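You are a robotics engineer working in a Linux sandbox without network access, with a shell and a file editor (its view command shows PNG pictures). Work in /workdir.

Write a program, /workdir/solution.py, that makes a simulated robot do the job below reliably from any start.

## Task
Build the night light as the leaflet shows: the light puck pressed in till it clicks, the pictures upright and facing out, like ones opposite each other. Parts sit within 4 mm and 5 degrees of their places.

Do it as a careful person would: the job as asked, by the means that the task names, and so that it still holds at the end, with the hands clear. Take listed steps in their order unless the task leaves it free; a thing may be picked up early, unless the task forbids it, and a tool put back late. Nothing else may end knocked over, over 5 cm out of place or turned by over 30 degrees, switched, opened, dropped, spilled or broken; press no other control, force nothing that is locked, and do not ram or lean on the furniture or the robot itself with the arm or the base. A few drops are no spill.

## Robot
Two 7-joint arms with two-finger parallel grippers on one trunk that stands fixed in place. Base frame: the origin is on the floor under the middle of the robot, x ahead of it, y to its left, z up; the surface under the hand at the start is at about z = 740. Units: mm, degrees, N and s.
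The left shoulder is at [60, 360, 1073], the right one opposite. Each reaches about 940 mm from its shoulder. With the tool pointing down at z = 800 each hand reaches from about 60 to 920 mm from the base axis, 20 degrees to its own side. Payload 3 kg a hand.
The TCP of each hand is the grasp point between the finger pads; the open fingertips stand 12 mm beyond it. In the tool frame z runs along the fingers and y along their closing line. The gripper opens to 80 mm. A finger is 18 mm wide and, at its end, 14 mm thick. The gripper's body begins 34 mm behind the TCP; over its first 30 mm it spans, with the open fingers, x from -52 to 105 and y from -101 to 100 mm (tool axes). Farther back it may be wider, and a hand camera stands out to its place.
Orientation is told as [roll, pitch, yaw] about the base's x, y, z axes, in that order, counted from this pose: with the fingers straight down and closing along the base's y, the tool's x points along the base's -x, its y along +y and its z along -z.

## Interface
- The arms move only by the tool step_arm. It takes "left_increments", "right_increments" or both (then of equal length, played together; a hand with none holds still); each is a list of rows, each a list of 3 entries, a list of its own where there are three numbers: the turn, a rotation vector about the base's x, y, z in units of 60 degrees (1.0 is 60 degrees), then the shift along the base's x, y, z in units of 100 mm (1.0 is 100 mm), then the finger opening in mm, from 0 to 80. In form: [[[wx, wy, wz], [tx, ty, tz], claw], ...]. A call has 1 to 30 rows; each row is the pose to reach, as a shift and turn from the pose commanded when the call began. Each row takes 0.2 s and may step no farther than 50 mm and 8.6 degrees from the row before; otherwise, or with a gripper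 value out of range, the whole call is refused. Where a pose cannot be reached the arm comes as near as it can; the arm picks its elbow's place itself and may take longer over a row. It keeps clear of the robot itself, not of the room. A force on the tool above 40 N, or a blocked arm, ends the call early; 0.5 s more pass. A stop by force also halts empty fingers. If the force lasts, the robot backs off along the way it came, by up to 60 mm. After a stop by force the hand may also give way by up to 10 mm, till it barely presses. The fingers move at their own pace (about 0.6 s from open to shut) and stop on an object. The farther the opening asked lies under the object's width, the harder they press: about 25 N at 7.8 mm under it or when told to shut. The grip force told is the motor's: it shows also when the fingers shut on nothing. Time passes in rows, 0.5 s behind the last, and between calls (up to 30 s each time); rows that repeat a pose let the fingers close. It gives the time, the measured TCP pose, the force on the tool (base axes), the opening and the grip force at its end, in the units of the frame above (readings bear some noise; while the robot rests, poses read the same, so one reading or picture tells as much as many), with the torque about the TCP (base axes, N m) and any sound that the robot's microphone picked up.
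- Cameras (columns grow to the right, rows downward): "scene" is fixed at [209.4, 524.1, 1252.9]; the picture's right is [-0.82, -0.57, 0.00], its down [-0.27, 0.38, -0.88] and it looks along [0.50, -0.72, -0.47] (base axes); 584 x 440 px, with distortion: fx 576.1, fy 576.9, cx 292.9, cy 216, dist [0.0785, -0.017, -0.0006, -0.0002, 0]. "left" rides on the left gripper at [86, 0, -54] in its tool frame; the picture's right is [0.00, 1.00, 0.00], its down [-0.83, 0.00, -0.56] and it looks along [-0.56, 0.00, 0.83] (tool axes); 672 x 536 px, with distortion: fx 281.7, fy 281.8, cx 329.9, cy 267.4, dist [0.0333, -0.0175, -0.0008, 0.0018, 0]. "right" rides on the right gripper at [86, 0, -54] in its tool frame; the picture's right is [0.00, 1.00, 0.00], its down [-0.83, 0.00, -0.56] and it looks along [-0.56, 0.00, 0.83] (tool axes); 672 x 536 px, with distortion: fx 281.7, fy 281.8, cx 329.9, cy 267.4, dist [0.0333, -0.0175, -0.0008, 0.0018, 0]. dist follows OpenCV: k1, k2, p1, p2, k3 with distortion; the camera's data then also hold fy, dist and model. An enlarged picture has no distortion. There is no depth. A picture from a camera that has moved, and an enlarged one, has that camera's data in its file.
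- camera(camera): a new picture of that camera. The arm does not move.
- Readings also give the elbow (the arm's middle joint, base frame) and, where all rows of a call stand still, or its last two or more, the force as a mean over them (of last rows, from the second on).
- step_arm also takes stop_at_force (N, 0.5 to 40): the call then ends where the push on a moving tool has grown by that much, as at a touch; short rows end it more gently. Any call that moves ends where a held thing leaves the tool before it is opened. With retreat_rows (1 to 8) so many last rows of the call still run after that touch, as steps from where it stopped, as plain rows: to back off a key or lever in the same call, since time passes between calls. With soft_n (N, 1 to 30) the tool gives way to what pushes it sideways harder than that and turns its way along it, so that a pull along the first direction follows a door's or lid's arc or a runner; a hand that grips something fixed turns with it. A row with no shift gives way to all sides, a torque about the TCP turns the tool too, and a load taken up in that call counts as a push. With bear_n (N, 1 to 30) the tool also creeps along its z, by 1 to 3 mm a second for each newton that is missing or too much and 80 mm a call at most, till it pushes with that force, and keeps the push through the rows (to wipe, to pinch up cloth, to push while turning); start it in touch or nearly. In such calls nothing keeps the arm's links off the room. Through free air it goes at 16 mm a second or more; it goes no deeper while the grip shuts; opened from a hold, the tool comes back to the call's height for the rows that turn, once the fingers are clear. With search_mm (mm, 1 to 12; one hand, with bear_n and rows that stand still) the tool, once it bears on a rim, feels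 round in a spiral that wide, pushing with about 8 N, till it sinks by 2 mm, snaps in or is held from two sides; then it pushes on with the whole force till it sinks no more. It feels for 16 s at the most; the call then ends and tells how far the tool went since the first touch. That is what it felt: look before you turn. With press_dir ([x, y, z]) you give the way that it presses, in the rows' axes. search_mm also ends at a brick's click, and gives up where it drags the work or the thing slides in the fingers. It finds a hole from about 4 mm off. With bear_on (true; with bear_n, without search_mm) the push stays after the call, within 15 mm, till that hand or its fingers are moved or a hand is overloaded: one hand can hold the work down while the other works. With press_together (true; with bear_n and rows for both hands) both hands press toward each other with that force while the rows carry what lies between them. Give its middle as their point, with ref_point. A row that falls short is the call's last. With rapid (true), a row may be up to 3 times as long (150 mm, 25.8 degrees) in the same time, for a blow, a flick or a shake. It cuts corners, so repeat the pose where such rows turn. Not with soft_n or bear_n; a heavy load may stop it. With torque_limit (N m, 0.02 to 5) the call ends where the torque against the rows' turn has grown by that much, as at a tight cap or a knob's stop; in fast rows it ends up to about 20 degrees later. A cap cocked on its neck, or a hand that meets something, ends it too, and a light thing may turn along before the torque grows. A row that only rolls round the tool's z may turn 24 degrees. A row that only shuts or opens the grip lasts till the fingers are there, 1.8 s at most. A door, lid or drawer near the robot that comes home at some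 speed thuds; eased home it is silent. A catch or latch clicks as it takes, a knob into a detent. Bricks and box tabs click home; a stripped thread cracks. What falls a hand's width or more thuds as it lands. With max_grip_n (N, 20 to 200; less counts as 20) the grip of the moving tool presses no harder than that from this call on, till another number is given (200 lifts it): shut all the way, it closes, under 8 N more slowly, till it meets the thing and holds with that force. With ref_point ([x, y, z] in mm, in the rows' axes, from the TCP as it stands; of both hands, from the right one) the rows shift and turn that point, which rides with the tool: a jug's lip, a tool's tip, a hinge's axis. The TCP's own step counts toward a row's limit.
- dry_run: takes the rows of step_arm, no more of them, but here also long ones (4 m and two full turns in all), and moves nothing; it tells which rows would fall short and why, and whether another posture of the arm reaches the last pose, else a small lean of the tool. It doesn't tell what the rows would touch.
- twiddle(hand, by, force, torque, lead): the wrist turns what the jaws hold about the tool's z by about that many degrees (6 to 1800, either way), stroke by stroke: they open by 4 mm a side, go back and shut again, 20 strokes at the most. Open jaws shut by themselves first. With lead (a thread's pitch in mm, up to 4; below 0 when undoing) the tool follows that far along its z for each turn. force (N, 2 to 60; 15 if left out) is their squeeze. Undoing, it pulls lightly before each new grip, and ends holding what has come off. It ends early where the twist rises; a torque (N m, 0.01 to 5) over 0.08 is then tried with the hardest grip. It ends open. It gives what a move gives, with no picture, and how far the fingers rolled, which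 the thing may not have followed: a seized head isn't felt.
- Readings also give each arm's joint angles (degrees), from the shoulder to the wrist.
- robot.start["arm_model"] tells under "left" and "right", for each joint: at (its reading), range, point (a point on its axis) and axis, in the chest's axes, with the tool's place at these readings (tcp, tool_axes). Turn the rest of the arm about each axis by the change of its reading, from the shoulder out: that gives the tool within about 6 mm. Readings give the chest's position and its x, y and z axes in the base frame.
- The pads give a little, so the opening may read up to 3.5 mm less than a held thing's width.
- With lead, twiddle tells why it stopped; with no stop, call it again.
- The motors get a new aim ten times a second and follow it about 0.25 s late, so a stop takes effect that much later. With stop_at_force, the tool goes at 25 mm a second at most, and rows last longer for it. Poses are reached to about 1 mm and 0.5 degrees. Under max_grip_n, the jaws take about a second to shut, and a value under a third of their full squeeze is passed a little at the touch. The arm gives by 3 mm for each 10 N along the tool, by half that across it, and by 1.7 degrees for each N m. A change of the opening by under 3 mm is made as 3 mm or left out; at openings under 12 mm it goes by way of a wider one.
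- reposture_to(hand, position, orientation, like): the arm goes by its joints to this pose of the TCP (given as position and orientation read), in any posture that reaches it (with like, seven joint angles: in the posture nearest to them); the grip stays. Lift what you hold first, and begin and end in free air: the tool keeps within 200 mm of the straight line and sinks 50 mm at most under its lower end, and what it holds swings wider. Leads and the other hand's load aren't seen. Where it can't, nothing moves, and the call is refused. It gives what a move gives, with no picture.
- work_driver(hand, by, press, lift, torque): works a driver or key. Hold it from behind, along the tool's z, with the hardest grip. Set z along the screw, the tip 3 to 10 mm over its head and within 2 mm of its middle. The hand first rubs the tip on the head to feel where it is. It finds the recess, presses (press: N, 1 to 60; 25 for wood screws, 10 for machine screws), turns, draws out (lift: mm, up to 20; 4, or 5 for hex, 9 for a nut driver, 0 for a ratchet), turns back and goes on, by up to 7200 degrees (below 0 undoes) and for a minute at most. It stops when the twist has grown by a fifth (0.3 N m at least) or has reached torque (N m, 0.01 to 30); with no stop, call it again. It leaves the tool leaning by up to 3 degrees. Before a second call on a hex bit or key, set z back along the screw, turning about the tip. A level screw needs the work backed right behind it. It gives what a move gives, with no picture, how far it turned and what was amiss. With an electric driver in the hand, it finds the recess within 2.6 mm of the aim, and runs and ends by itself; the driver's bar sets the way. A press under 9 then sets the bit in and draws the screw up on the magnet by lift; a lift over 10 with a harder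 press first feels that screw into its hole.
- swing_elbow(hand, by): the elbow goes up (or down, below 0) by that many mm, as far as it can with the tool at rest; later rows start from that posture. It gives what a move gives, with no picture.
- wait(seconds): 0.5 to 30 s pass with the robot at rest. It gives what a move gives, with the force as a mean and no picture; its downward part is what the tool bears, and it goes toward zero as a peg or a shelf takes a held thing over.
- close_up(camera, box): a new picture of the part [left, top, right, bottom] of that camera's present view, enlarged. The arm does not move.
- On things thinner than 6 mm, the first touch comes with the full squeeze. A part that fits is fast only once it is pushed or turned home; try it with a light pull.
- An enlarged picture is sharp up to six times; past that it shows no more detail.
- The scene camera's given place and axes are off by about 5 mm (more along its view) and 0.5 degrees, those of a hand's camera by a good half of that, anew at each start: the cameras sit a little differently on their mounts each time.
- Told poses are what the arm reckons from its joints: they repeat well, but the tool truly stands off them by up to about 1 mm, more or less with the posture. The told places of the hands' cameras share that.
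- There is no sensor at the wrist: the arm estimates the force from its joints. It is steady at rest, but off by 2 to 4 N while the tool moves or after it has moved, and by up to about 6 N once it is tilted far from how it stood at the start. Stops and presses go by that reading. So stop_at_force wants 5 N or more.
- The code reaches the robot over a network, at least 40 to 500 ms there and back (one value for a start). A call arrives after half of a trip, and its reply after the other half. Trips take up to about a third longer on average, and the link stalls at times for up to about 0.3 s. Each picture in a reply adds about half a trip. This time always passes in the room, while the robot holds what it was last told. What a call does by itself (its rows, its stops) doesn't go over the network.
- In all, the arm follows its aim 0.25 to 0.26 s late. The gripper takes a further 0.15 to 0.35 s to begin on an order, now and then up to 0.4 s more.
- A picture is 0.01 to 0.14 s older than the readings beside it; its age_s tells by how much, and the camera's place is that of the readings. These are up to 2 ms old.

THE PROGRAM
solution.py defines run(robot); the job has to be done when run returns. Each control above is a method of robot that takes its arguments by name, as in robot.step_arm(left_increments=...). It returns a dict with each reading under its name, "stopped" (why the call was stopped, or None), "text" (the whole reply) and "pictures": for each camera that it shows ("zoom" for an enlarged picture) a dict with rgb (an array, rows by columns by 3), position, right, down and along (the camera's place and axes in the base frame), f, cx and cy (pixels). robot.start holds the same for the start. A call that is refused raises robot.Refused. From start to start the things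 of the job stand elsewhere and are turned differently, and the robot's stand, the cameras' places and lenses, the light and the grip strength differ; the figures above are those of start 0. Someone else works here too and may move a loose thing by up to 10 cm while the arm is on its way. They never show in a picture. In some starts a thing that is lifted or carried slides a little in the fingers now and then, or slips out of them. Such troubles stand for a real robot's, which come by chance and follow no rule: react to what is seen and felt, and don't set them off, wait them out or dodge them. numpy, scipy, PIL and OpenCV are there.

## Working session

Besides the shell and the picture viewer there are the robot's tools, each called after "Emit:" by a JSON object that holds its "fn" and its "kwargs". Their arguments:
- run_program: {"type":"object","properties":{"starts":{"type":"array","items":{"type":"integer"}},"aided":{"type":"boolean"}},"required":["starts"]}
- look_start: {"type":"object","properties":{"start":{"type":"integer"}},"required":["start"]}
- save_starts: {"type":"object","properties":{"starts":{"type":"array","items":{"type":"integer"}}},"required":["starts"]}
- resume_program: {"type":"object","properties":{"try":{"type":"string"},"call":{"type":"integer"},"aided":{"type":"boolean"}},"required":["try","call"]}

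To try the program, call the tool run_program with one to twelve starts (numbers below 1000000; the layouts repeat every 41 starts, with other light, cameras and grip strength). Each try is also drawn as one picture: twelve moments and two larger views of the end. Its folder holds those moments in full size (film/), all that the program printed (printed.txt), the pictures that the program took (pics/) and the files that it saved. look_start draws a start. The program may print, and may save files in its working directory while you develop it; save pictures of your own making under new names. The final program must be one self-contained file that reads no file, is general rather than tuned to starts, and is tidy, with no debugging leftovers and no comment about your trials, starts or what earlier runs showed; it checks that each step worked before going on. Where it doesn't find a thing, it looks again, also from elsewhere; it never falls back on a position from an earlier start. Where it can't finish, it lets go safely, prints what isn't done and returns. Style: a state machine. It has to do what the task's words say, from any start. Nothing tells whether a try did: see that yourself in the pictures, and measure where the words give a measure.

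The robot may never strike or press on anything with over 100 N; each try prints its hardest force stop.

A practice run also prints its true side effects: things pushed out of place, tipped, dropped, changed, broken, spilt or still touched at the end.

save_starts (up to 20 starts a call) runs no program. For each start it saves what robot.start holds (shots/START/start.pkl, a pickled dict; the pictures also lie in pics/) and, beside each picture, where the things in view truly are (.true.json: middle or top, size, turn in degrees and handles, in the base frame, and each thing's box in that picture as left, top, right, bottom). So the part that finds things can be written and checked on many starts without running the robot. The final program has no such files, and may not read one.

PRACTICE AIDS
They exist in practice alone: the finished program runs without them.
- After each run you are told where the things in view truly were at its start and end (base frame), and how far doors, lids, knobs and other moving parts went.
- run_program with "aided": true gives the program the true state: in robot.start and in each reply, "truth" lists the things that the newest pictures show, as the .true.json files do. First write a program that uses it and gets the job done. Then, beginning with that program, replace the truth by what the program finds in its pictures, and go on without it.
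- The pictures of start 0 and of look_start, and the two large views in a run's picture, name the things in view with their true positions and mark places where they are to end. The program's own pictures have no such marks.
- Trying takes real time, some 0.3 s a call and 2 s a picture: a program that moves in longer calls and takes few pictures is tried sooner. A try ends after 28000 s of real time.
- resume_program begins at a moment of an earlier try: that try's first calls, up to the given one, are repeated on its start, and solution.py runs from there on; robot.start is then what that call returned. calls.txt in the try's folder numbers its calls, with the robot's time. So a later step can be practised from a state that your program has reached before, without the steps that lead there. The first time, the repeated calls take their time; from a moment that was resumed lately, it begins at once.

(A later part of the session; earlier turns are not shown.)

Emit:
{"fn": "run_program", "kwargs": {"starts": [7205,7206,7207,7208,7209,7210,7211,7212], "aided": true}}

```text
start 7205: the program ran to its end; ended at 1009 s after 511 calls; force stops 0; side effects: none; picture: runs/057_start7205/film.png
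truly, at the start (base frame, mm): lamp base middle [611.0, -74.0, 750.0], turned 142.0 degrees; yellow diffuser middle [581.0, 62.0, 772.0], turned 175.0 degrees; lamp post middle [681.0, 197.0, 794.0], turned -85.0 degrees; lamp post middle [685.0, 153.0, 794.0], turned -85.0 degrees; lamp post middle [689.0, 109.0, 794.0], turned -85.0 degrees; lamp post middle [693.0, 65.0, 794.0], turned -85.0 degrees; whale panel middle [713.0, -307.0, 785.0], turned -106.0 degrees; jellyfish panel middle [668.0, -295.0, 785.0], turned -106.0 degrees; jellyfish panel middle [580.0, -270.0, 785.0], turned -106.0 degrees; whale panel middle [624.0, -282.0, 785.0], turned -106.0 degrees; lamp roof middle [614.0, -402.0, 768.0], turned -106.0 degrees; light puck middle [589.0, 162.0, 761.0], turned -85.0 degrees; beige lamp tray middle [632.0, 126.0, 749.0], turned -85.0 degrees; green lamp tray middle [628.0, -352.0, 751.0], turned -106.0 degrees
truly, at the end (base frame, mm): lamp base middle [606.0, -77.0, 750.0], turned 123.0 degrees; yellow diffuser middle [605.0, -77.0, 800.0], turned 163.0 degrees; lamp post middle [619.0, -16.0, 796.0], turned -147.0 degrees; lamp post middle [544.0, -64.0, 796.0], turned -57.0 degrees; lamp post middle [667.0, -90.0, 796.0], turned -57.0 degrees; lamp post middle [593.0, -138.0, 796.0], turned -56.0 degrees; whale panel middle [568.0, -100.0, 801.0], turned -56.0 degrees; jellyfish panel middle [582.0, -40.0, 801.0], turned -148.0 degrees; jellyfish panel middle [680.0, -223.0, 755.0], turned -15.0 degrees; whale panel middle [622.0, -282.0, 785.0], turned -105.0 degrees; lamp roof middle [613.0, -401.0, 768.0], turned -105.0 degrees; light puck middle [606.0, -77.0, 771.0], turned -98.0 degrees; green lamp tray middle [627.0, -351.0,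 751.0], turned -105.0 degrees
  !![224] r [ 586.1 -265.5  918.5] [ 0.4 -0.1 74.8] F [ 0.8  1.4 -0.4] o 8.1 0.1   thud q [ 14  10  -4 130   2  40 -66]
CARRY: DROPPED panel u 0.29
SEEK panel [ 602.5 -266.9  792.4] tilt 34 true ([603.0, -268.0, 795.0], 34)
  !![346] r [ 597.1 -280.7  855.6] [  0.1 -49.8  73.8] F [ 1.4  0.3 -2.4] o 27.5 0.1  stopped in row 3 (right hand): the held thing left the tool; the commanded pose is now the measured one  q [ -65   46   64  134   31   19 -115]
PUT_BACK: the right hand lost its part
SEEK panel [ 576.6 -261.4  785.5] tilt 0 true ([622.0, -282.0, 785.0], 0)
SEEK: the panel was not made out
SEEK panel [ 633.6 -117.7  799.8] tilt 0 true ([568.0, -100.0, 801.0], 0)
SEEK: the panel was not made out
SEEK panel [ 573.5 -270.4  785.5] tilt 0 true ([622.0, -282.0, 785.0], 0)
SEEK: the panel was not made out
SEEK panel [ 575.  -264.7  785.5] tilt 0 true ([622.0, -282.0, 785.0], 0)
SEEK: the panel was not made out
SEEK panel [ 631.5 -114.1  803.2] tilt 0 true ([568.0, -100.0, 801.0], 0)
SEEK: the panel was not made out
SEEK panel [ 573.5 -273.6  785.5] tilt 0 true ([622.0, -282.0, 785.0], 0)
SEEK: the panel was not made out
SEEK panel [ 576.2 -261.4  785.5] tilt 0 true ([622.0, -282.0, 785.0], 0)
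SEEK: the panel was not made out
Not fitted: panel, panel, roof

start 7206: the program ran to its end; ended at 1011 s after 516 calls; force stops 0; side effects: none; picture: runs/057_start7206/film.png
truly, at the start (base frame, mm): lamp base middle [706.0, 32.0, 750.0], turned -116.0 degrees; yellow diffuser middle [599.0, 170.0, 772.0], turned -151.0 degrees; lamp post middle [690.0, 290.0, 794.0], turned -94.0 degrees; lamp post middle [687.0, 247.0, 794.0], turned -94.0 degrees; lamp post middle [683.0, 203.0, 794.0], turned -94.0 degrees; lamp post middle [680.0, 159.0, 794.0], turned -94.0 degrees; whale panel middle [700.0, -137.0, 785.0], turned -87.0 degrees; jellyfish panel middle [654.0, -139.0, 785.0], turned -87.0 degrees; jellyfish panel middle [562.0, -143.0, 785.0], turned -87.0 degrees; whale panel middle [608.0, -141.0, 785.0], turned -87.0 degrees; lamp roof middle [636.0, -258.0, 768.0], turned -87.0 degrees; light puck middle [570.0, 285.0, 761.0], turned -23.0 degrees; green lamp tray middle [634.0, -206.0, 751.0], turned -87.0 degrees; beige lamp tray middle [630.0, 228.0, 749.0], turned -94.0 degrees
truly, at the end (base frame, mm): lamp base middle [696.0, 21.0, 750.0], turned -141.0 degrees; yellow diffuser middle [696.0, 21.0, 800.0], turned -157.0 degrees; lamp post middle [702.0, 83.0, 796.0], turned -140.0 degrees; lamp post middle [634.0, 28.0, 796.0], turned -51.0 degrees; lamp post middle [758.0, 15.0, 796.0], turned -51.0 degrees; lamp post middle [689.0, -41.0, 796.0], turned -51.0 degrees; whale panel middle [730.0, 49.0, 801.0], turned 129.0 degrees; jellyfish panel middle [668.0, 55.0, 801.0], turned -141.0 degrees; jellyfish panel middle [570.0, 12.0, 741.0], turned -12.0 degrees; whale panel middle [661.0, -7.0, 801.0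], turned -51.0 degrees; lamp roof middle [635.0, -257.0, 768.0], turned -88.0 degrees; light puck middle [696.0, 21.0, 771.0], turned -29.0 degrees; beige lamp tray middle [630.0, 228.0, 749.0], turned -94.0 degrees; green lamp tray middle [633.0, -205.0, 751.0], turned -88.0 degrees
  !![230] r [620.  -97.2 945.3] [ 0.  -0.1 92.6] F [-1.1  0.4 -2.9] o 8.1 0.0   thud q [ 10  21  16 111  -7  49 -63]
CARRY: DROPPED panel u 0.79
SEEK panel [569.8  11.5 739.2] tilt 90 true ([570.0, 12.0, 741.0], 90)
LOCATE: the right hand was stopped on its way
SEEK panel [569.8  11.5 739.2] tilt 90 true ([570.0, 12.0, 741.0], 90)
SEEK: the panel was not made out
SEEK panel [569.8  11.5 739.2] tilt 90 true ([570.0, 12.0, 741.0], 90)
SEEK: the panel was not made out
SEEK panel [569.8  11.5 739.2] tilt 90 true ([570.0, 12.0, 741.0], 90)
SEEK: the panel was not made out
SEEK panel [569.8  11.5 739.2] tilt 90 true ([570.0, 12.0, 741.0], 90)
SEEK: the panel was not made out
SEEK panel [569.8  11.5 739.2] tilt 90 true ([570.0, 12.0, 741.0], 90)
SEEK: the panel was not made out
SEEK panel [569.8  11.5 739.2] tilt 90 true ([570.0, 12.0, 741.0], 90)
SEEK: the panel was not made out
SEEK panel [569.8  11.5 739.2] tilt 90 true ([570.0, 12.0, 741.0], 90)
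SEEK: the panel was not made out
Not fitted: panel, roof

start 7207: the program ran to its end; ended at 1312 s after 598 calls; force stops 0; side effects: none; picture: runs/057_start7207/film.png
truly, at the start (base frame, mm): lamp base middle [631.0, -134.0, 750.0], turned 99.0 degrees; yellow diffuser middle [574.0, 66.0, 772.0], turned 100.0 degrees; lamp post middle [676.0, 144.0, 794.0], turned -88.0 degrees; lamp post middle [677.0, 100.0, 794.0], turned -88.0 degrees; lamp post middle [679.0, 56.0, 794.0], turned -88.0 degrees; lamp post middle [681.0, 12.0, 794.0], turned -88.0 degrees; whale panel middle [715.0, -291.0, 785.0], turned -86.0 degrees; jellyfish panel middle [669.0, -295.0, 785.0], turned -86.0 degrees; jellyfish panel middle [577.0, -302.0, 785.0], turned -86.0 degrees; whale panel middle [623.0, -298.0, 785.0], turned -86.0 degrees; lamp roof middle [654.0, -414.0, 768.0], turned -86.0 degrees; light puck middle [563.0, 123.0, 761.0], turned -30.0 degrees; green lamp tray middle [651.0, -362.0, 751.0], turned -86.0 degrees; beige lamp tray middle [623.0, 75.0, 749.0], turned -88.0 degrees
truly, at the end (base frame, mm): lamp base middle [600.0, -124.0, 750.0], turned 99.0 degrees; yellow diffuser middle [600.0, -125.0, 800.0], turned 94.0 degrees; lamp post middle [549.0, -88.0, 796.0], turned -82.0 degrees; lamp post middle [563.0, -175.0, 796.0], turned 9.0 degrees; lamp post middle [636.0, -74.0, 796.0], turned 9.0 degrees; lamp post middle [650.0, -161.0, 796.0], turned 9.0 degrees; whale panel middle [593.0, -81.0, 801.0], turned -171.0 degrees; jellyfish panel middle [556.0, -131.0, 801.0], turned -80.0 degrees; jellyfish panel middle [598.0, -407.0, 758.0], turned 177.0 degrees; whale panel middle [607.0, -167.0, 801.0],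 turned 9.0 degrees; lamp roof middle [654.0, -414.0, 768.0], turned -86.0 degrees; green lamp tray middle [650.0, -362.0, 751.0], turned -86.0 degrees
CARRY: DROPPED panel u 0.57
SEEK panel [ 599.7 -407.9  757.7] tilt 90 true ([600.0, -407.0, 758.0], 90)
PICK_UP: there is no room for the fingers at the panel
SEEK panel [ 598.3 -407.4  758.2] tilt 89 true ([598.0, -407.0, 758.0], 90)
PICK_UP: there is no room for the fingers at the panel
SEEK panel [ 598.5 -407.1  758.2] tilt 89 true ([598.0, -407.0, 758.0], 90)
PICK_UP: there is no room for the fingers at the panel
SEEK panel [ 598.4 -407.   757.9] tilt 89 true ([598.0, -407.0, 758.0], 90)
PICK_UP: there is no room for the fingers at the panel
SEEK panel [ 598.7 -407.4  758. ] tilt 89 true ([598.0, -407.0, 758.0], 90)
PICK_UP: there is no room for the fingers at the panel
SEEK panel [ 598.3 -407.2  758.2] tilt 89 true ([598.0, -407.0, 758.0], 90)
PICK_UP: there is no room for the fingers at the panel
SEEK panel [ 598.5 -407.4  758. ] tilt 89 true ([598.0, -407.0, 758.0], 90)
PICK_UP: there is no room for the fingers at the panel
SEEK panel [ 598.3 -407.4  758.2] tilt 90 true ([598.0, -407.0, 758.0], 90)
Not fitted: panel, roof

start 7208: the program ran to its end; ended at 1014 s after 517 calls; force stops 0; side effects: none; picture: runs/057_start7208/film.png
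truly, at the start (base frame, mm): lamp base middle [819.0, -48.0, 750.0], turned 17.0 degrees; yellow diffuser middle [784.0, 117.0, 772.0], turned -101.0 degrees; lamp post middle [843.0, 240.0, 794.0], turned -97.0 degrees; lamp post middle [838.0, 196.0, 794.0], turned -97.0 degrees; lamp post middle [832.0, 152.0, 794.0], turned -97.0 degrees; lamp post middle [827.0, 109.0, 794.0], turned -97.0 degrees; whale panel middle [862.0, -286.0, 785.0], turned -119.0 degrees; jellyfish panel middle [822.0, -263.0, 785.0], turned -119.0 degrees; jellyfish panel middle [742.0, -218.0, 785.0], turned -119.0 degrees; whale panel middle [782.0, -241.0, 785.0], turned -119.0 degrees; lamp roof middle [744.0, -355.0, 768.0], turned -119.0 degrees; light puck middle [754.0, 203.0, 761.0], turned 137.0 degrees; beige lamp tray middle [780.0, 181.0, 749.0], turned -97.0 degrees; green lamp tray middle [770.0, -310.0, 751.0], turned -119.0 degrees
truly, at the end (base frame, mm): lamp base middle [715.0, -33.0, 750.0], turned 17.0 degrees; yellow diffuser middle [715.0, -33.0, 800.0], turned 51.0 degrees; lamp post middle [660.0, -4.0, 796.0], turned -73.0 degrees; lamp post middle [686.0, -88.0, 796.0], turned 16.0 degrees; lamp post middle [744.0, 22.0, 796.0], turned 16.0 degrees; lamp post middle [770.0, -63.0, 796.0], turned 17.0 degrees; whale panel middle [892.0, 32.0, 779.0], turned -120.0 degrees; jellyfish panel middle [673.0, -45.0, 801.0], turned -73.0 degrees; jellyfish panel middle [757.0, -20.0, 801.0], turned 107.0 degrees; whale panel middle [728.0, -75.0, 801.0], turned 16.0 degrees; lamp roof middle [744.0, -355.0, 768.0], turned -119.0 degrees; light puck middle [715.0, -33.0, 771.0], turned 138.0 degrees
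CARRY: the left hand was stopped on its way
CARRY: DROPPED panel u 0.92
SEEK panel [891.1  33.5 778.5] tilt 90 true ([892.0, 32.0, 779.0], 90)
PICK_UP: there is no room for the fingers at the panel
SEEK panel [891.5  32.7 778.9] tilt 90 true ([892.0, 32.0, 779.0], 90)
PICK_UP: there is no room for the fingers at the panel
SEEK panel [891.5  33.1 778.2] tilt 90 true ([892.0, 32.0, 779.0], 90)
PICK_UP: there is no room for the fingers at the panel
SEEK panel [891.2  33.  778.5] tilt 90 true ([892.0, 32.0, 779.0], 90)
PICK_UP: there is no room for the fingers at the panel
SEEK panel [891.4  33.4 778.7] tilt 90 true ([892.0, 32.0, 779.0], 90)
PICK_UP: there is no room for the fingers at the panel
SEEK panel [891.5  33.3 778.2] tilt 90 true ([892.0, 32.0, 779.0], 90)
PICK_UP: there is no room for the fingers at the panel
SEEK panel [891.5  32.8 778.5] tilt 90 true ([892.0, 32.0, 779.0], 90)
PICK_UP: there is no room for the fingers at the panel
SEEK panel [894.5  33.4 773.6] tilt 89 true ([892.0, 32.0, 779.0], 90)
Not fitted: panel, roof

start 7209: the program ran to its end; ended at 1521 s after 725 calls; force stops 0; side effects: none; picture: runs/057_start7209/film.png
truly, at the start (base frame, mm): lamp base middle [704.0, -187.0, 750.0], turned -166.0 degrees; yellow diffuser middle [614.0, 29.0, 772.0], turned 159.0 degrees; lamp post middle [742.0, 142.0, 794.0], turned -94.0 degrees; lamp post middle [739.0, 98.0, 794.0], turned -94.0 degrees; lamp post middle [736.0, 55.0, 794.0], turned -94.0 degrees; lamp post middle [733.0, 11.0, 794.0], turned -94.0 degrees; whale panel middle [765.0, -341.0, 785.0], turned -83.0 degrees; jellyfish panel middle [720.0, -347.0, 785.0], turned -83.0 degrees; jellyfish panel middle [628.0, -359.0, 785.0], turned -83.0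 degrees; whale panel middle [674.0, -353.0, 785.0], turned -83.0 degrees; lamp roof middle [712.0, -467.0, 768.0], turned -83.0 degrees; light puck middle [629.0, 122.0, 761.0], turned -117.0 degrees; green lamp tray middle [705.0, -416.0, 751.0], turned -83.0 degrees; beige lamp tray middle [683.0, 80.0, 749.0], turned -94.0 degrees
truly, at the end (base frame, mm): lamp base middle [607.0, -111.0, 750.0], turned -165.0 degrees; yellow diffuser middle [607.0, -111.0, 800.0], turned 159.0 degrees; lamp post middle [553.0, -80.0, 796.0], turned -75.0 degrees; lamp post middle [576.0, -165.0, 796.0], turned 16.0 degrees; lamp post middle [638.0, -57.0, 796.0], turned 15.0 degrees; lamp post middle [661.0, -141.0, 796.0], turned 15.0 degrees; whale panel middle [596.0, -69.0, 801.0], turned -165.0 degrees; jellyfish panel middle [597.0, -357.0, 756.0], turned -83.0 degrees; jellyfish panel middle [649.0, -99.0, 801.0], turned 105.0 degrees; whale panel middle [618.0, -153.0, 801.0], turned 16.0 degrees; lamp roof middle [713.0, -467.0, 768.0], turned -83.0 degrees; light puck middle [607.0, -111.0, 771.0], turned -117.0 degrees; green lamp tray middle [706.0, -415.0, 751.0], turned -83.0 degrees
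MAKE_ROOM: the base is not where it was
  !![319] r [ 677.4 -285.8  946. ] [-0.2  0.  97.3] F [1.9 1.1 1.8] o 8.1 0.0   thud q [-11  22  20 110  -9  50 -84]
CARRY: DROPPED panel u 0.78
SEEK panel [ 670.7 -207.8  779.5] tilt 90 true ([670.0, -208.0, 779.0], 90)
SEEK panel [ 652.5 -356.5  801.8] tilt 90 true ([652.0, -357.0, 801.0], 90)
SEEK panel [ 694.2 -348.2  763.6] tilt 91 true ([693.0, -348.0, 763.0], 90)
SEEK panel [ 598.  -361.8  756. ] tilt 111 true ([598.0, -362.0, 756.0], 111)
SEEK panel [ 597.9 -361.5  756.3] tilt 111 true ([598.0, -362.0, 756.0], 111)
PICK_UP: the fingers did not close on the panel
SEEK panel [ 597.9 -357.6  756.5] tilt 111 true ([598.0, -358.0, 756.0], 111)
PICK_UP: the right hand was stopped on its way
SEEK panel [ 598.2 -357.6  755.9] tilt 111 true ([598.0, -358.0, 756.0], 111)
SEEK panel [ 597.8 -356.7  755.6] tilt 110 true ([597.0, -357.0, 756.0], 111)
Not fitted: panel, roof

start 7210: the program ran to its end; ended at 1113 s after 583 calls; force stops 0; side effects: ll panel2 is still touched; picture: runs/057_start7210/film.png
truly, at the start (base frame, mm): lamp base middle [798.0, -58.0, 750.0], turned -103.0 degrees; yellow diffuser middle [666.0, 103.0, 772.0], turned -136.0 degrees; lamp post middle [786.0, 246.0, 794.0], turned -90.0 degrees; lamp post middle [786.0, 202.0, 794.0], turned -90.0 degrees; lamp post middle [786.0, 158.0, 794.0], turned -90.0 degrees; lamp post middle [786.0, 114.0, 794.0], turned -90.0 degrees; whale panel middle [808.0, -201.0, 785.0], turned -87.0 degrees; jellyfish panel middle [763.0, -203.0, 785.0], turned -87.0 degrees; jellyfish panel middle [671.0, -208.0, 785.0], turned -87.0 degrees; whale panel middle [717.0, -206.0, 785.0], turned -87.0 degrees; lamp roof middle [746.0,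 -322.0, 768.0], turned -87.0 degrees; light puck middle [691.0, 220.0, 761.0], turned -90.0 degrees; beige lamp tray middle [731.0, 180.0, 749.0], turned -90.0 degrees; green lamp tray middle [743.0, -270.0, 751.0], turned -87.0 degrees
truly, at the end (base frame, mm): lamp base middle [691.0, -19.0, 750.0], turned -103.0 degrees; yellow diffuser middle [691.0, -19.0, 800.0], turned -135.0 degrees; lamp post middle [658.0, 34.0, 796.0], turned -101.0 degrees; lamp post middle [638.0, -51.0, 796.0], turned -13.0 degrees; lamp post middle [744.0, 14.0, 796.0], turned -14.0 degrees; lamp post middle [724.0, -72.0, 796.0], turned -14.0 degrees; whale panel middle [702.0, 24.0, 801.0], turned 167.0 degrees; jellyfish panel middle [648.0, -9.0, 801.0], turned -103.0 degrees; jellyfish panel middle [406.0, -400.0, 1032.0], turned 90.0 degrees; whale panel middle [681.0, -62.0, 801.0], turned -14.0 degrees; lamp roof middle [746.0, -322.0, 768.0], turned -87.0 degrees; light puck middle [691.0, -19.0, 771.0], turned -88.0 degrees
LOCATE: the puck is not where it was
CARRY: DROPPED panel u 0.27
SEEK panel [ 610.6 -216.5  746.4] tilt 98 true ([611.0, -216.0, 748.0], 99)
PICK_UP: the panel is not where it was
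SEEK panel [ 610.3 -216.4  746.2] tilt 98 true ([611.0, -217.0, 748.0], 99)
  !![454] r [ 582.6 -222.1  951.1] [   0.1   47.6 -171.7] F [-2.6  1.9  2. ] o 0.0 13.5  stopped in row 5 (right hand): the held thing left the tool; the commanded pose is now the measured one thud q [ -10    7   21  132 -148    7  -32]
PUT_BACK: the right hand lost its part
SEEK panel [ 613.3 -213.4  747.7] tilt 100 true ([614.0, -213.0, 748.0], 99)
PUT_BACK: the right hand was stopped on its way
PUT_BACK: the right hand was stopped on its way
PUT_BACK: the right hand was stopped on its way
PUT_BACK: the right hand was stopped on its way
PUT_BACK: the right hand was stopped on its way
PUT_BACK: the right hand was stopped on its way
GIVE_UP: the right hand was stopped on its way
Not fitted: panel, roof

start 7211: the program ran to its end; ended at 1568 s after 710 calls; force stops 0; side effects: none; picture: runs/057_start7211/film.png
truly, at the start (base frame, mm): lamp base middle [775.0, 8.0, 750.0], turned -40.0 degrees; yellow diffuser middle [672.0, 205.0, 772.0], turned 2.0 degrees; lamp post middle [786.0, 296.0, 794.0], turned -90.0 degrees; lamp post middle [786.0, 252.0, 794.0], turned -90.0 degrees; lamp post middle [786.0, 208.0, 794.0], turned -90.0 degrees; lamp post middle [786.0, 164.0, 794.0], turned -90.0 degrees; whale panel middle [811.0, -185.0, 785.0], turned -81.0 degrees; jellyfish panel middle [765.0, -193.0, 785.0], turned -81.0 degrees; jellyfish panel middle [674.0, -208.0, 785.0], turned -81.0 degrees; whale panel middle [720.0, -201.0, 785.0], turned -81.0 degrees; lamp roof middle [762.0, -313.0, 768.0], turned -81.0 degrees; light puck middle [680.0, 266.0, 761.0], turned -135.0 degrees; green lamp tray middle [753.0, -262.0, 751.0], turned -81.0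 degrees
truly, at the end (base frame, mm): lamp base middle [708.0, 10.0, 750.0], turned -39.0 degrees; yellow diffuser middle [707.0, 9.0, 800.0], turned -7.0 degrees; lamp post middle [701.0, 72.0, 796.0], turned -128.0 degrees; lamp post middle [646.0, 3.0, 796.0], turned -38.0 degrees; lamp post middle [769.0, 16.0, 796.0], turned -39.0 degrees; lamp post middle [714.0, -52.0, 796.0], turned -41.0 degrees; whale panel middle [736.0, 44.0, 801.0], turned 141.0 degrees; jellyfish panel middle [598.0, -133.0, 741.0], turned 79.0 degrees; jellyfish panel middle [743.0, -18.0, 801.0], turned 51.0 degrees; whale panel middle [680.0, -24.0, 801.0], turned -39.0 degrees; lamp roof middle [762.0, -313.0, 768.0], turned -81.0 degrees; light puck middle [708.0, 10.0, 771.0], turned -144.0 degrees
  !![291] r [709.6 -55.3 944.9] [ 0.  -0.1 98.5] F [-0.8 -0.6 -0.6] o 8.0 0.0   thud q [  3  41  30  83 -22  62 -62]
CARRY: DROPPED panel u 0.60
SEEK panel [ 598.  -133.8  742.3] tilt 89 true ([597.0, -133.0, 741.0], 90)
SEEK panel [ 598.5 -134.7  742.1] tilt 89 true ([597.0, -133.0, 741.0], 90)
SEEK panel [ 596.8 -134.3  742.2] tilt 90 true ([597.0, -133.0, 741.0], 90)
SEEK panel [ 597.7 -133.4  741.6] tilt 89 true ([597.0, -133.0, 741.0], 90)
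SEEK panel [ 598.  -134.6  742.2] tilt 90 true ([598.0, -134.0, 741.0], 90)
SEEK panel [ 598.1 -134.1  742.1] tilt 90 true ([598.0, -133.0, 741.0], 90)
SEEK panel [ 598.1 -134.   742.7] tilt 90 true ([598.0, -133.0, 741.0], 90)
SEEK panel [ 598.6 -134.5  741.6] tilt 89 true ([598.0, -133.0, 741.0], 90)
Not fitted: panel, roof

start 7212: the program ran to its end; ended at 1353 s after 688 calls; force stops 0; side effects: none; picture: runs/057_start7212/film.png
truly, at the start (base frame, mm): lamp base middle [608.0, -66.0, 750.0], turned -61.0 degrees; yellow diffuser middle [624.0, 56.0, 772.0], turned -118.0 degrees; lamp post middle [686.0, 196.0, 794.0], turned -90.0 degrees; lamp post middle [686.0, 152.0, 794.0], turned -90.0 degrees; lamp post middle [686.0, 108.0, 794.0], turned -90.0 degrees; lamp post middle [686.0, 64.0, 794.0], turned -90.0 degrees; whale panel middle [705.0, -294.0, 785.0], turned -92.0 degrees; jellyfish panel middle [659.0, -292.0, 785.0], turned -92.0 degrees; jellyfish panel middle [567.0, -288.0, 785.0], turned -92.0 degrees; whale panel middle [613.0, -290.0, 785.0], turned -92.0 degrees; lamp roof middle [632.0, -409.0, 768.0], turned -92.0 degrees; light puck middle [584.0, 120.0, 761.0], turned -166.0 degrees; green lamp tray middle [634.0, -357.0, 751.0], turned -92.0 degrees; beige lamp tray middle [631.0, 130.0, 749.0], turned -90.0 degrees
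truly, at the end (base frame, mm): lamp base middle [609.0, -68.0, 750.0], turned -62.0 degrees; yellow diffuser middle [609.0, -68.0, 800.0], turned 166.0 degrees; lamp post middle [549.0, -50.0, 796.0], turned -152.0 degrees; lamp post middle [591.0, -128.0, 796.0], turned -61.0 degrees; lamp post middle [627.0, -8.0, 796.0], turned -62.0 degrees; lamp post middle [669.0, -85.0, 796.0], turned -62.0 degrees; whale panel middle [774.0, -306.0, 747.0], turned -96.0 degrees; jellyfish panel middle [571.0, -90.0, 801.0], turned -61.0 degrees; jellyfish panel middle [648.0, -47.0, 801.0], turned 119.0 degrees; whale panel middle [631.0, -107.0, 801.0], turned 28.0 degrees; lamp roof middle [630.0, -408.0, 768.0], turned -93.0 degrees; light puck middle [609.0, -68.0, 771.0], turned -168.0 degrees; green lamp tray middle [633.0, -356.0, 751.0], turned -93.0 degrees
  !![315] r [ 701.1 -297.9  929.5] [ 0.  -0.1 87. ] F [-0.9  0.7 -1.3] o 8.0 0.0   thud q [ -7  26  14 105  -8  50 -76]
CARRY: DROPPED panel u 0.18
SEEK panel [ 769.5 -306.5  749.3] tilt 99 true ([770.0, -306.0, 748.0], 98)
SEEK panel [ 769.  -306.6  749.4] tilt 98 true ([770.0, -306.0, 748.0], 98)
SEEK panel [ 770.4 -307.5  748.7] tilt 99 true ([770.0, -307.0, 748.0], 98)
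SEEK panel [ 770.2 -306.8  748.4] tilt 97 true ([771.0, -307.0, 748.0], 98)
SEEK panel [ 769.8 -306.7  749.1] tilt 98 true ([770.0, -307.0, 748.0], 98)
SEEK panel [ 771.4 -305.8  748.4] tilt 97 true ([772.0, -306.0, 747.0], 98)
SEEK panel [ 772.2 -306.6  749.4] tilt 98 true ([773.0, -306.0, 747.0], 98)
SEEK panel [ 773.3 -306.4  749.1] tilt 98 true ([774.0, -306.0, 747.0], 98)
Not fitted: panel, roof
```

```bash
cd /workdir; show(){ awk '/== pick_up/{n++} n>=1' runs/057_start$1/trace.txt | grep -vE '^    (fit|shows)' | awk '/== (pick_up|put_back)/{p=1} /== (survey|seek)/{p=0} p||/^SEEK/' | sed -E 's/ +/ /g; s/the commanded pose.*q \[/ q [/; s/the force on the tool changed by as much as was asked/TOUCH/' | cut -c1-210 | head -$2; }; echo 7209; show 7209 75
```

```text
7209
== pick_up panel [392] cpu 128
 [393] l [ 419. 399.6 1060. ] [-0.4 0.2 0.1] F [ 0.4 -1.7 2.7] o 79.9 0.0 q [ 16 -35 -21 152 -13 62 4]
 [394] r [ 692.8 -264.6 932.7] [ 0.4 0.1 109.9] F [0.9 1.1 1.3] o 18.5 0.1 q [-23 30 35 105 -21 53 -88]
 [395] r [ 670.6 -208.6 874.8] [ 0.1 -0.1 99.5] F [ 1.7 -0.3 0.8] o 18.5 0.0 q [-16 33 32 109 -24 45 -71]
 [396] r [ 670.1 -206.5 843.7] [-0.2 0.3 99.1] F [ 1.4 -0.5 2.6] o 18.5 0.1 q [-14 36 29 108 -26 42 -68]
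 [397] r [ 671. -207.7 797.5] [ 0.1 -0.1 99.2] F [0.8 0.3 0.6] o 18.5 0.0 {'stop_at_force': 8} q [-12 41 27 107 -28 38 -67]
 [398] r [ 671. -207.6 797.7] [ 0.1 -0.1 99.6] F [0.4 0.4 0.5] o 3.0 25.2 {'max_grip_n': 25} q [-12 41 27 107 -28 38 -68]
 [399] r [ 671. -207.8 821.2] [ 0. -0.1 99. ] F [ 1.5 -0.1 -0.1] o 3.0 24.6 q [-13 39 28 108 -27 40 -68]
== put_back panel [399] cpu 128
 dry every row is in reach
 [401] r [ 670.3 -207.6 941.1] [ 0. -0.1 99. ] F [-0.1 0.6 0.1] o 3.0 24.8 q [-17 26 34 108 -18 52 -73]
 [402] r [ 652. -355.6 940.4] [ 0.3 -0.4 -172.3] F [1.8 1.8 1.2] o 3.0 25.0 q [ -46 25 49 116 -25 50 -171]
 [403] r [ 651.3 -355.7 843.4] [ 0.1 0. -171.7] F [0.1 0.5 1.5] o 3.0 24.2 q [ -40 35 41 116 -35 41 -165]
 [404] r [ 652.5 -356.3 819.7] [ 0.1 -0.1 -172.2] F [ 0.5 -0.7 6.4] o 3.0 25.0 {'stop_at_force': 8} q [ -38 38 38 116 -37 39 -163]
 [405] r [ 653. -356.8 819.6] [ -0.2 -0.1 -172.2] F [ 1.1 -0.1 1.8] o 11.1 0.1 q [ -38 38 38 116 -37 39 -164]
SEEK panel [ 652.5 -356.5 801.8] tilt 90 true ([652.0, -357.0, 801.0], 90)
== pick_up panel [441] cpu 170
 [442] l [ 419.8 400.2 1059.8] [-0.5 0.2 -0.1] F [ 0.1 -0.3 2.2] o 79.9 0.2 q [ 17 -35 -22 152 -13 62 5]
 dry every row is in reach
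 [444] r [ 675.2 -412.4 932.9] [ 0.1 -0.1 110.2] F [ 1.6 -0.5 1.7] o 17.0 0.0 q [ -34 24 31 111 -16 49 -104]
 [445] r [ 600.4 -363.1 878.7] [ 0.6 40.1 -171.7] F [0.7 0.4 0.2] o 17.0 0.0 q [ -51 26 43 127 -152 5 -54]
 [446] r [ 600.4 -362.9 863.8] [ 0. 39.8 -172.1] F [-0.6 0.4 0. ] o 17.0 0.0 q [ -54 30 45 127 -149 7 -59]
 [447] r [ 629.6 -360.2 829.4] [ 0. 39.8 -171.7] F [0.7 0.3 0.6] o 17.0 0.1 {'stop_at_force': 8} q [ -50 38 42 121 -146 10 -66]
 [448] r [ 629.5 -360.2 829.4] [ 0. 39.8 -171.7] F [0.7 0.2 0.5] o 3.0 27.8 {'max_grip_n': 25} q [ -50 38 42 121 -146 10 -66]
 [449] r [ 630.1 -360.2 853.5] [ -0.1 39.8 -171.7] F [ 0.7 0.2 -1. ] o 3.0 28.1 q [ -50 34 42 122 -143 7 -67]
== put_back panel [449] cpu 170
 dry every row is in reach
 [451] r [ 630.2 -359.9 951. ] [ 0. 39.9 -171.7] F [-0.2 1.9 -1.1] o 3.0 27.7 q [ -38 17 27 123 -126 -8 -74]
 [452] r [ 652.2 -380. 948.8] [ -0.2 -50.4 96.4] F [-0.3 0. -0.8] o 3.0 28.1 q [ -68 48 64 107 7 63 -109]
 [453] r [ 650.9 -378. 850.7] [ -0.6 -49.9 95.8] F [ 1. 0.6 -2. ] o 3.0 27.5 q [ -63 56 56 107 3 54 -113]
 [454] r [ 652.7 -379.8 827. ] [ -0.5 -50.1 96.2] F [-1.3 -0.7 3.7] o 3.0 27.6 {'stop_at_force': 8} q [ -62 59 54 106 2 54 -114]
 [455] r [ 653.1 -380.3 827.1] [ -0.6 -50.1 96.3] F [-0.6 -0.1 -1.7] o 11.1 0.0 q [ -62 59 54 106 2 54 -114]
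SEEK panel [ 694.2 -348.2 763.6] tilt 91 true ([693.0, -348.0, 763.0], 90)
== pick_up panel [490] cpu 215
 [491] l [ 419.1 399.4 1060.2] [-0.1 -0.4 -0.3] F [-1.7 -1.8 1.3] o 79.9 0.0 q [ 17 -36 -22 152 -14 62 5]
 dry every row is in reach
 [493] r [ 705.8 -347.3 878.9] [-1.5 39.8 2.7] F [ 0.3 -1.6 0.8] o 79.9 0.0 q [-158 -75 125 42 41 118 -17]
 [494] r [ 706.8 -346.8 824.6] [-0.9 39.9 3.2] F [ 0.7 -0.7 1.9] o 79.9 0.1 q [-159 -80 127 40 44 115 -16]
 [495] r [ 707.2 -345.8 793.6] [-0.9 39.9 3.3] F [ 0.5 -0.6 0.9] o 79.9 0.1 q [-161 -83 128 36 44 114 -14]
 [496] r [ 706.8 -347.6 792.4] [-1.4 39.6 2.9] F [0.4 0.3 0.5] o 79.9 0.0 q [-160 -83 127 38 44 113 -15]
 [498] r [ 706.8 -347.4 784.3] [-0.8 39.9 3.7] F [ 0. -0.1 0.9] o 79.9 0.0 q [-161 -84 128 35 45 113 -14]
 [499] r [ 706.7 -346.4 777.6] [-0.7 39.9 3.9] F [-1.1 -0.2 2.2] o 79.9 0.4 {'stop_at_force': 6} stopped in row 12 (right hand): TOUCH;  q [-162 -85 128 34 45 113 -14]
 [500] r [ 706.9 -346.9 777.8] [-1.1 39.7 3.5] F [-0.2 -0.3 0.4] o 77.3 23.7 {'max_grip_n': 25} q [-161 -85 128 35 45 112 -14]
 [501] r [ 706.3 -346.6 800.6] [-0.9 40.3 3.7] F [ 0.6 -0.4 0.6] o 77.3 23.3 q [-161 -83 127 36 44 114 -15]
== put_back panel [501] cpu 215
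 dry every row is in reach
 [503] r [ 706. -347. 941.3] [-0.7 40.2 3.7] F [-0.6 -1.6 0.4] o 77.3 23.9 q [-162 -74 123 32 43 127 -16]
 [504] r [ 634.9 -359.6 941.4] [ -0.6 -50. 8.6] F [0.3 0. 0. ] o 77.3 24.1 q [-96 -53 99 137 131 42 -96]
 [505] r [ 633.9 -359.7 840.3] [ -0.5 -49.9 8.5] F [ 0.4 0.3 -0.2] o 77.3 23.7 q [-104 -63 112 134 147 47 -102]
 [506] r [ 633.5 -359.8 816.8] [ -0.3 -50. 8.8] F [0.1 0.3 3.7] o 77.3 23.3 {'stop_at_force': 8} q [-106 -65 114 133 150 48 -104]
 [507] r [ 633.7 -359.8 816.8] [ -0.3 -50. 8.8] F [0.3 0.6 0.7] o 79.9 0.1 q [-106 -65 114 133 150 48 -104]
SEEK panel [ 598. -361.8 756. ] tilt 111 true ([598.0, -362.0, 756.0], 111)
== pick_up panel [550] cpu 293
 [551] l [ 420.1 399.3 1060.4] [-0.4 0.2 0.2] F [-0.3 -1.7 1.1] o 79.9 0.1 q [ 17 -35 -22 152 -14 62 5]
 [552] r [ 551.2 -367.3 878.8] [ 0.9 21.3 -172.2] F [1.2 0. 0.9] o 79.9 0.0 q [ -34 10 27 151 -26 -1 -170]
 [553] r [ 550.1 -367.7 800.1] [ 0.6 20.6 -172.5] F [1.2 0.9 1.9] o 79.9 0.0 q [ -4 24 -5 146 -35 -12 -160]
 [554] r [ 562.2 -366.1 771.2] [ 0.6 20.5 -172.5] F [2. 0. 1.3] o 79.9 0.2 q [ 0 30 -8 143 -33 -15 -160]
 [556] r [ 565.1 -365.5 763. ] [ 0.4 21. -172.1] F [ 2. -0.5 1.9] o 79.9 0.1 q [ 0 32 -8 142 -33 -16 -160]
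 [557] r [ 568.9 -364.8 755. ] [ 0.4 21. -172.1] F [0.4 0.8 1.2] o 79.9 0.1 {'stop_at_force': 6} stopped in row 11 (right hand): TOUCH;  q [ 0 34 -8 140 -33 -17 -160]
 [558] r [ 568.6 -364.6 755.3] [ 0.7 21.2 -171.9] F [0.6 0.2 1.2] o 77.3 23.0 {'max_grip_n': 25} q [ 2 34 -9 141 -32 -18 -160]
 [559] r [ 569. -365.3 778.3] [ 0.6 20.5 -172.5] F [2.5 1.1 0. ] o 77.3 22.9 q [ -2 29 -6 142 -34 -13 -159]
== put_back panel [559] cpu 293
 [560] r [ 569.1 -365.5 898.3] [ 0.6 20.6 -172.6] F [1.8 0.4 0.4] o 77.3 23.5 q [ -46 10 40 148 -22 5 -172]
 [561] r [ 569.1 -365.1 898.5] [ 0.4 21. -172.1] F [ 1.6 0. -0.1] o 77.3 24.5 q [ -47 10 42 148 -22 4 -173]
 [562] r [ 569.1 -364.4 778.9] [ 0.2 21.3 -171.8] F [1.4 0.9 0.3] o 77.3 23.7 q [ -1 30 -9 141 -42 -15 -153]
 [563] r [ 569.4 -364.7 754.8] [ 0.4 21.1 -172.2] F [0.9 0.1 5.1] o 77.3 24.1 {'stop_at_force': 8} q [ 1 34 -10 140 -35 -17 -158]
 [564] r [ 569.2 -364.9 754.8] [ 0.4 21. -172.2] F [1.7 0.4 0.6] o 79.9 0.0 q [ 1 34 -10 140 -35 -17 -158]
SEEK panel [ 597.9 -361.5 756.3] tilt 111 true ([598.0, -362.0, 756.0], 111)
== pick_up panel [598] cpu 333
 [599] l [ 419.6 399.5 1059.8] [-0.4 -0.1 0. ] F [ 0.6 -1.2 2.8] o 79.9 0.0 q [ 17 -35 -22 152 -14 62 5]
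 [600] r [ 550.6 -367.7 878.4] [ -0.2 20.3 -172.6] F [0.8 0.6 1. ] o 79.9 0.0 q [ -49 12 40 149 -37 2 -162]
 [601] r [ 551.3 -367.4 801. ] [ -0.6 20.8 -172.8] F [ 0.3 -0.5 0.3] o 79.9 0.0 q [ -4 25 -9 143 -57 -13 -140]
 [602] r [ 562.1 -366.7 770.3] [ 0.2 20.6 -172.4] F [1.1 0.6 0.3] o 79.9 0.0 q [ 4 32 -15 139 -53 -16 -141]
 [604] r [ 564.4 -364. 762. ] [ 0. 20.9 -172.5] F [1.2 0.8 1.1] o 79.9 0.0 q [ 6 34 -17 138 -51 -18 -141]
 [605] r [ 566.2 -365.6 764. ] [ -0.5 20.7 -172.7] F [ 0.8 0.1 -0.7] o 79.9 0.1 q [ 3 33 -14 138 -53 -17 -141]
```

```bash
cd /workdir; show(){ awk '/== pick_up/{n++} n>=1' runs/057_start$1/trace.txt | grep -vE '^    (fit|shows)' | awk '/== (pick_up|put_back)/{p=1} /== (survey|seek)/{p=0} p||/^SEEK/' | sed -E 's/ +/ /g; s/the commanded pose.*q \[/ q [/; s/the force on the tool changed by as much as was asked/TOUCH/' | cut -c1-230 | head -$2; }; for s in 7205:18 7211:24 7212:22; do echo $s; show ${s%:*} ${s#*:}; done
```

```text
7205:18
== pick_up panel [331] cpu 96
 [332] l [ 419.7 399.3 1060. ] [ 0.1 -0.1 -0.2] F [-0.2 -1.3 0.9] o 79.8 0.1 q [ 9 -34 -14 152 -9 61 1]
 [333] r [ 566.3 -259.5 881.9] [ 2.3 -16.2 -17.5] F [-0.6 0.3 -2.1] o 80.0 0.1 q [ -1 11 10 143 -31 13 54]
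 [334] r [ 565.4 -258.3 849.9] [ 2.7 -16.6 -17.1] F [ 1.2 1.1 -1.6] o 80.0 0.1 q [ 0 16 7 141 -42 9 63]
 [335] r [ 593. -267.3 833.3] [ 2.5 -16.4 -17.1] F [ 2.4 0.3 -2.5] o 80.0 0.0 q [ 0 21 6 136 -41 9 62]
 [336] r [ 593. -266.2 833.2] [ 2.5 -16.4 -17.1] F [ 2.5 0.9 -2.5] o 80.0 0.1 q [ 0 21 6 136 -41 9 62]
 [338] r [ 598.1 -268.5 829.2] [ 2.2 -16.5 -17.8] F [ 2.7 1.4 -1.8] o 80.0 0.0 q [ 0 22 5 135 -42 9 63]
 [339] r [ 609.7 -271.8 821.1] [ 2.2 -16.4 -17.8] F [ 1. 1.7 -0.3] o 80.0 0.1 {'stop_at_force': 6} q [ 0 25 5 132 -42 9 62]
 [340] r [ 609.6 -271.7 821.1] [ 2.2 -16.4 -17.8] F [ 1. 1.7 -0.7] o 77.7 27.1 {'max_grip_n': 25} q [ 0 25 5 132 -42 9 62]
 [341] r [ 609.8 -272.2 845.6] [ 2.2 -16.4 -17.8] F [ 0.9 0.7 -1.6] o 77.7 26.2 q [ -3 21 8 134 -38 12 58]
== put_back panel [341] cpu 96
 dry every row is in reach
 dry every row is in reach
 [344] r [ 609.9 -271.6 954.5] [ 2.2 -16.3 -17.8] F [ 0.5 3.2 -0.5] o 77.7 27.3 q [-10 6 19 135 -18 24 41]
 [345] r [ 597.3 -281.1 955.5] [ -0.1 -50.4 73.9] F [ 1.3 0.3 -2.4] o 77.7 27.1 q [ -78 34 79 136 33 29 -108]
 !![346] r [ 597.1 -280.7 855.6] [ 0.1 -49.8 73.8] F [ 1.4 0.3 -2.4] o 27.5 0.1 stopped in row 3 (right hand): the held thing left the tool;  q [ -65 46 64 134 31 19 -115]
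PUT_BACK: the right hand lost its part
SEEK panel [ 576.6 -261.4 785.5] tilt 0 true ([622.0, -282.0, 785.0], 0)
7211:24
== pick_up panel [365] cpu 104
 [366] l [ 419.1 401. 1060.5] [ 0.2 -0.1 0.1] F [ 0.3 -0.2 -0.9] o 79.9 0.1 q [-38 -38 30 151 20 64 -23]
 dry every row is in reach
 [368] r [ 582.3 -131.1 877.8] [ -0.2 39.2 -12. ] F [0.7 0.7 1.8] o 80.0 0.1 q [11 38 8 91 14 85 25]
 [369] r [ 583. -131.8 804.2] [ 0.7 39.7 -10.8] F [ 0.5 -0.4 1.7] o 80.0 0.0 q [11 46 8 90 13 80 23]
 [370] r [ 583.2 -131. 770. ] [ 0.3 39.1 -11.5] F [0.1 0.4 0.2] o 80.0 0.0 q [12 50 7 89 13 76 23]
 [372] r [ 583.2 -131.3 763.1] [ 1. 39.3 -10.7] F [ 0.7 -0.4 1.5] o 80.0 0.1 q [12 51 8 89 13 76 22]
 [373] r [ 582.9 -131.4 755.1] [ 0.4 39.3 -11.2] F [ 0.6 -0.3 2.4] o 80.0 0.1 {'stop_at_force': 6} stopped in row 11 (right hand): TOUCH;  q [12 52 7 88 13 76 22]
 [374] r [ 583. -131.4 755.1] [ 0.5 39.3 -11.1] F [ 0.4 -0.2 2.2] o 77.2 24.2 {'max_grip_n': 25} q [12 52 7 88 13 76 22]
 [375] r [ 582.8 -131.4 779.4] [ 0.5 39.3 -11.1] F [-0.2 0.8 0.7] o 77.2 24.5 q [12 49 8 89 13 77 22]
== put_back panel [375] cpu 104
 [376] r [ 582.3 -131.8 897.5] [ 0.5 39.3 -11.1] F [1.1 0.3 2. ] o 77.2 24.3 q [11 37 8 91 14 87 25]
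 [377] r [ 583.2 -130.9 897. ] [ 0.5 39.3 -11.1] F [0.8 0.5 1.1] o 77.2 24.6 q [11 37 8 91 14 87 25]
 [378] r [ 583.6 -131.2 779.2] [ 0.2 39.1 -11.7] F [ 0.3 -0.3 2.3] o 77.2 24.1 q [12 49 8 89 13 77 23]
 [379] r [ 582.9 -131.5 754.9] [ 0.5 39.2 -11. ] F [-0.4 -0.6 6.2] o 77.2 24.0 {'stop_at_force': 8} q [12 52 7 88 13 76 22]
 [380] r [ 582.9 -131.5 754.9] [ 0.5 39.2 -11. ] F [ 0.4 -0.2 1.9] o 80.0 0.0 q [12 52 7 88 13 76 22]
SEEK panel [ 598.5 -134.7 742.1] tilt 89 true ([597.0, -133.0, 741.0], 90)
== pick_up panel [413] cpu 151
 [414] l [ 419.8 400.1 1059.4] [0. 0. 0.5] F [ 0.9 -0.4 -0.5] o 79.9 0.0 q [-39 -38 30 151 20 64 -23]
 dry every row is in reach
 [416] r [ 583.6 -131.3 877.2] [ -0.8 40. -12. ] F [ 1.5 -0.5 1.6] o 80.0 0.1 q [16 39 2 90 16 87 23]
 [417] r [ 582.6 -129.8 804. ] [ -0.3 39.8 -11.7] F [ 1.1 -0.1 2.1] o 80.0 0.0 q [16 46 3 89 17 81 22]
 [418] r [ 583.3 -131.4 770.3] [ -0.9 39.8 -11.9] F [-0.7 0.2 1.8] o 80.0 0.1 q [16 50 2 88 16 79 21]
 [420] r [ 583.2 -131.4 762.7] [ -0.4 39.6 -11.6] F [ 0.6 -1.1 1.6] o 80.0 0.0 q [16 51 3 88 16 78 21]
7212:22
== pick_up panel [351] cpu 73
 [352] l [ 419.5 399.3 1059.4] [-0.3 -0.4 -0.3] F [0.7 0.3 1.3] o 79.8 0.1 q [ 8 -34 -14 152 -9 61 1]
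 [353] r [ 807.6 -310.3 877. ] [-1.1 9.3 -7.2] F [ 1.8 0.7 -1.6] o 79.9 0.0 q [ 6 58 -5 56 5 76 9]
 [354] r [ 807.8 -310.3 803.1] [-0.3 9.1 -6.4] F [ 1. 0.1 -1.5] o 79.9 0.0 q [ 6 64 -4 56 5 70 8]
 [355] r [ 802.2 -309.8 769.7] [-0.7 8.8 -6.4] F [ 0. 0.8 -1.8] o 79.9 0.1 q [ 6 66 -4 58 5 66 8]
 [357] r [ 800.1 -309.5 762.5] [-0.7 9.2 -7.2] F [ 0.4 -0.4 -0.5] o 79.9 0.0 q [ 6 66 -4 57 5 66 9]
 [358] r [ 800.7 -309.1 760.9] [-0.7 9.2 -7.2] F [ 0.4 -0.4 -1. ] o 79.9 0.0 q [ 6 67 -4 57 5 66 9]
 [359] r [ 800.9 -309.3 761.8] [-0.7 9.2 -6.7] F [ 0.4 -0.2 -1.7] o 79.9 0.0 q [ 6 67 -4 57 5 66 8]
 [360] r [ 798.8 -309.5 753.3] [ 0. 8.6 -6.7] F [ 1.1 -0.3 -1.9] o 79.9 0.0 {'stop_at_force': 6} stopped in row 15 (right hand): TOUCH;  q [ 6 66 -4 59 5 63 8]
 [361] r [ 799. -309.3 753.6] [-0.3 8.9 -7.2] F [ 0.7 0.6 -2.2] o 77.4 22.8 {'max_grip_n': 25} q [ 6 67 -4 58 5 64 8]
 [362] r [ 798.6 -309.6 776. ] [-0.3 9. -6.7] F [ 0.4 0. -1.6] o 77.4 22.4 q [ 6 64 -4 60 5 65 8]
== put_back panel [362] cpu 74
 [363] r [ 798.1 -309.7 895.9] [-0.3 8.8 -6.7] F [ 0.5 1.6 -1.6] o 77.4 22.4 q [ 6 53 -4 62 4 74 8]
 [364] r [ 799.4 -309. 897.5] [ 0.1 8.3 -6.7] F [ 0.3 0.6 -0.7] o 77.4 23.0 q [ 6 52 -4 63 5 74 8]
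 [365] r [ 798.8 -309.9 777.2] [ 0. 8.6 -6.7] F [ 0.1 -0.9 -2.2] o 77.4 22.3 q [ 6 63 -3 61 5 65 8]
 [366] r [ 798.9 -309.9 753.5] [-0.1 8.8 -6.6] F [0.9 1. 2.9] o 77.4 22.4 {'stop_at_force': 8} q [ 5 67 -3 58 5 64 8]
 [367] r [ 799.1 -309.9 753.3] [-0.1 8.8 -6.7] F [ 1.2 0.9 -1.1] o 80.0 0.1 q [ 5 67 -3 58 5 64 8]
SEEK panel [ 769. -306.6 749.4] tilt 98 true ([770.0, -306.0, 748.0], 98)
== pick_up panel [400] cpu 116
 [401] l [ 420.4 400.9 1059.5] [-0.2 -0.2 0. ] F [0.6 0.8 0.7] o 79.8 0.1 q [ 8 -34 -14 152 -9 61 1]
 [402] r [ 805.2 -309.5 876.8] [-0.8 7.4 -6.5] F [-1. 1.5 -2. ] o 80.0 0.0 q [ 10 55 -10 61 10 72 6]
 [403] r [ 804.8 -310.7 803.2] [-0.4 7.9 -5.7] F [-0.8 0.2 -1.6] o 80.0 0.2 q [ 9 62 -9 60 10 67 5]
```

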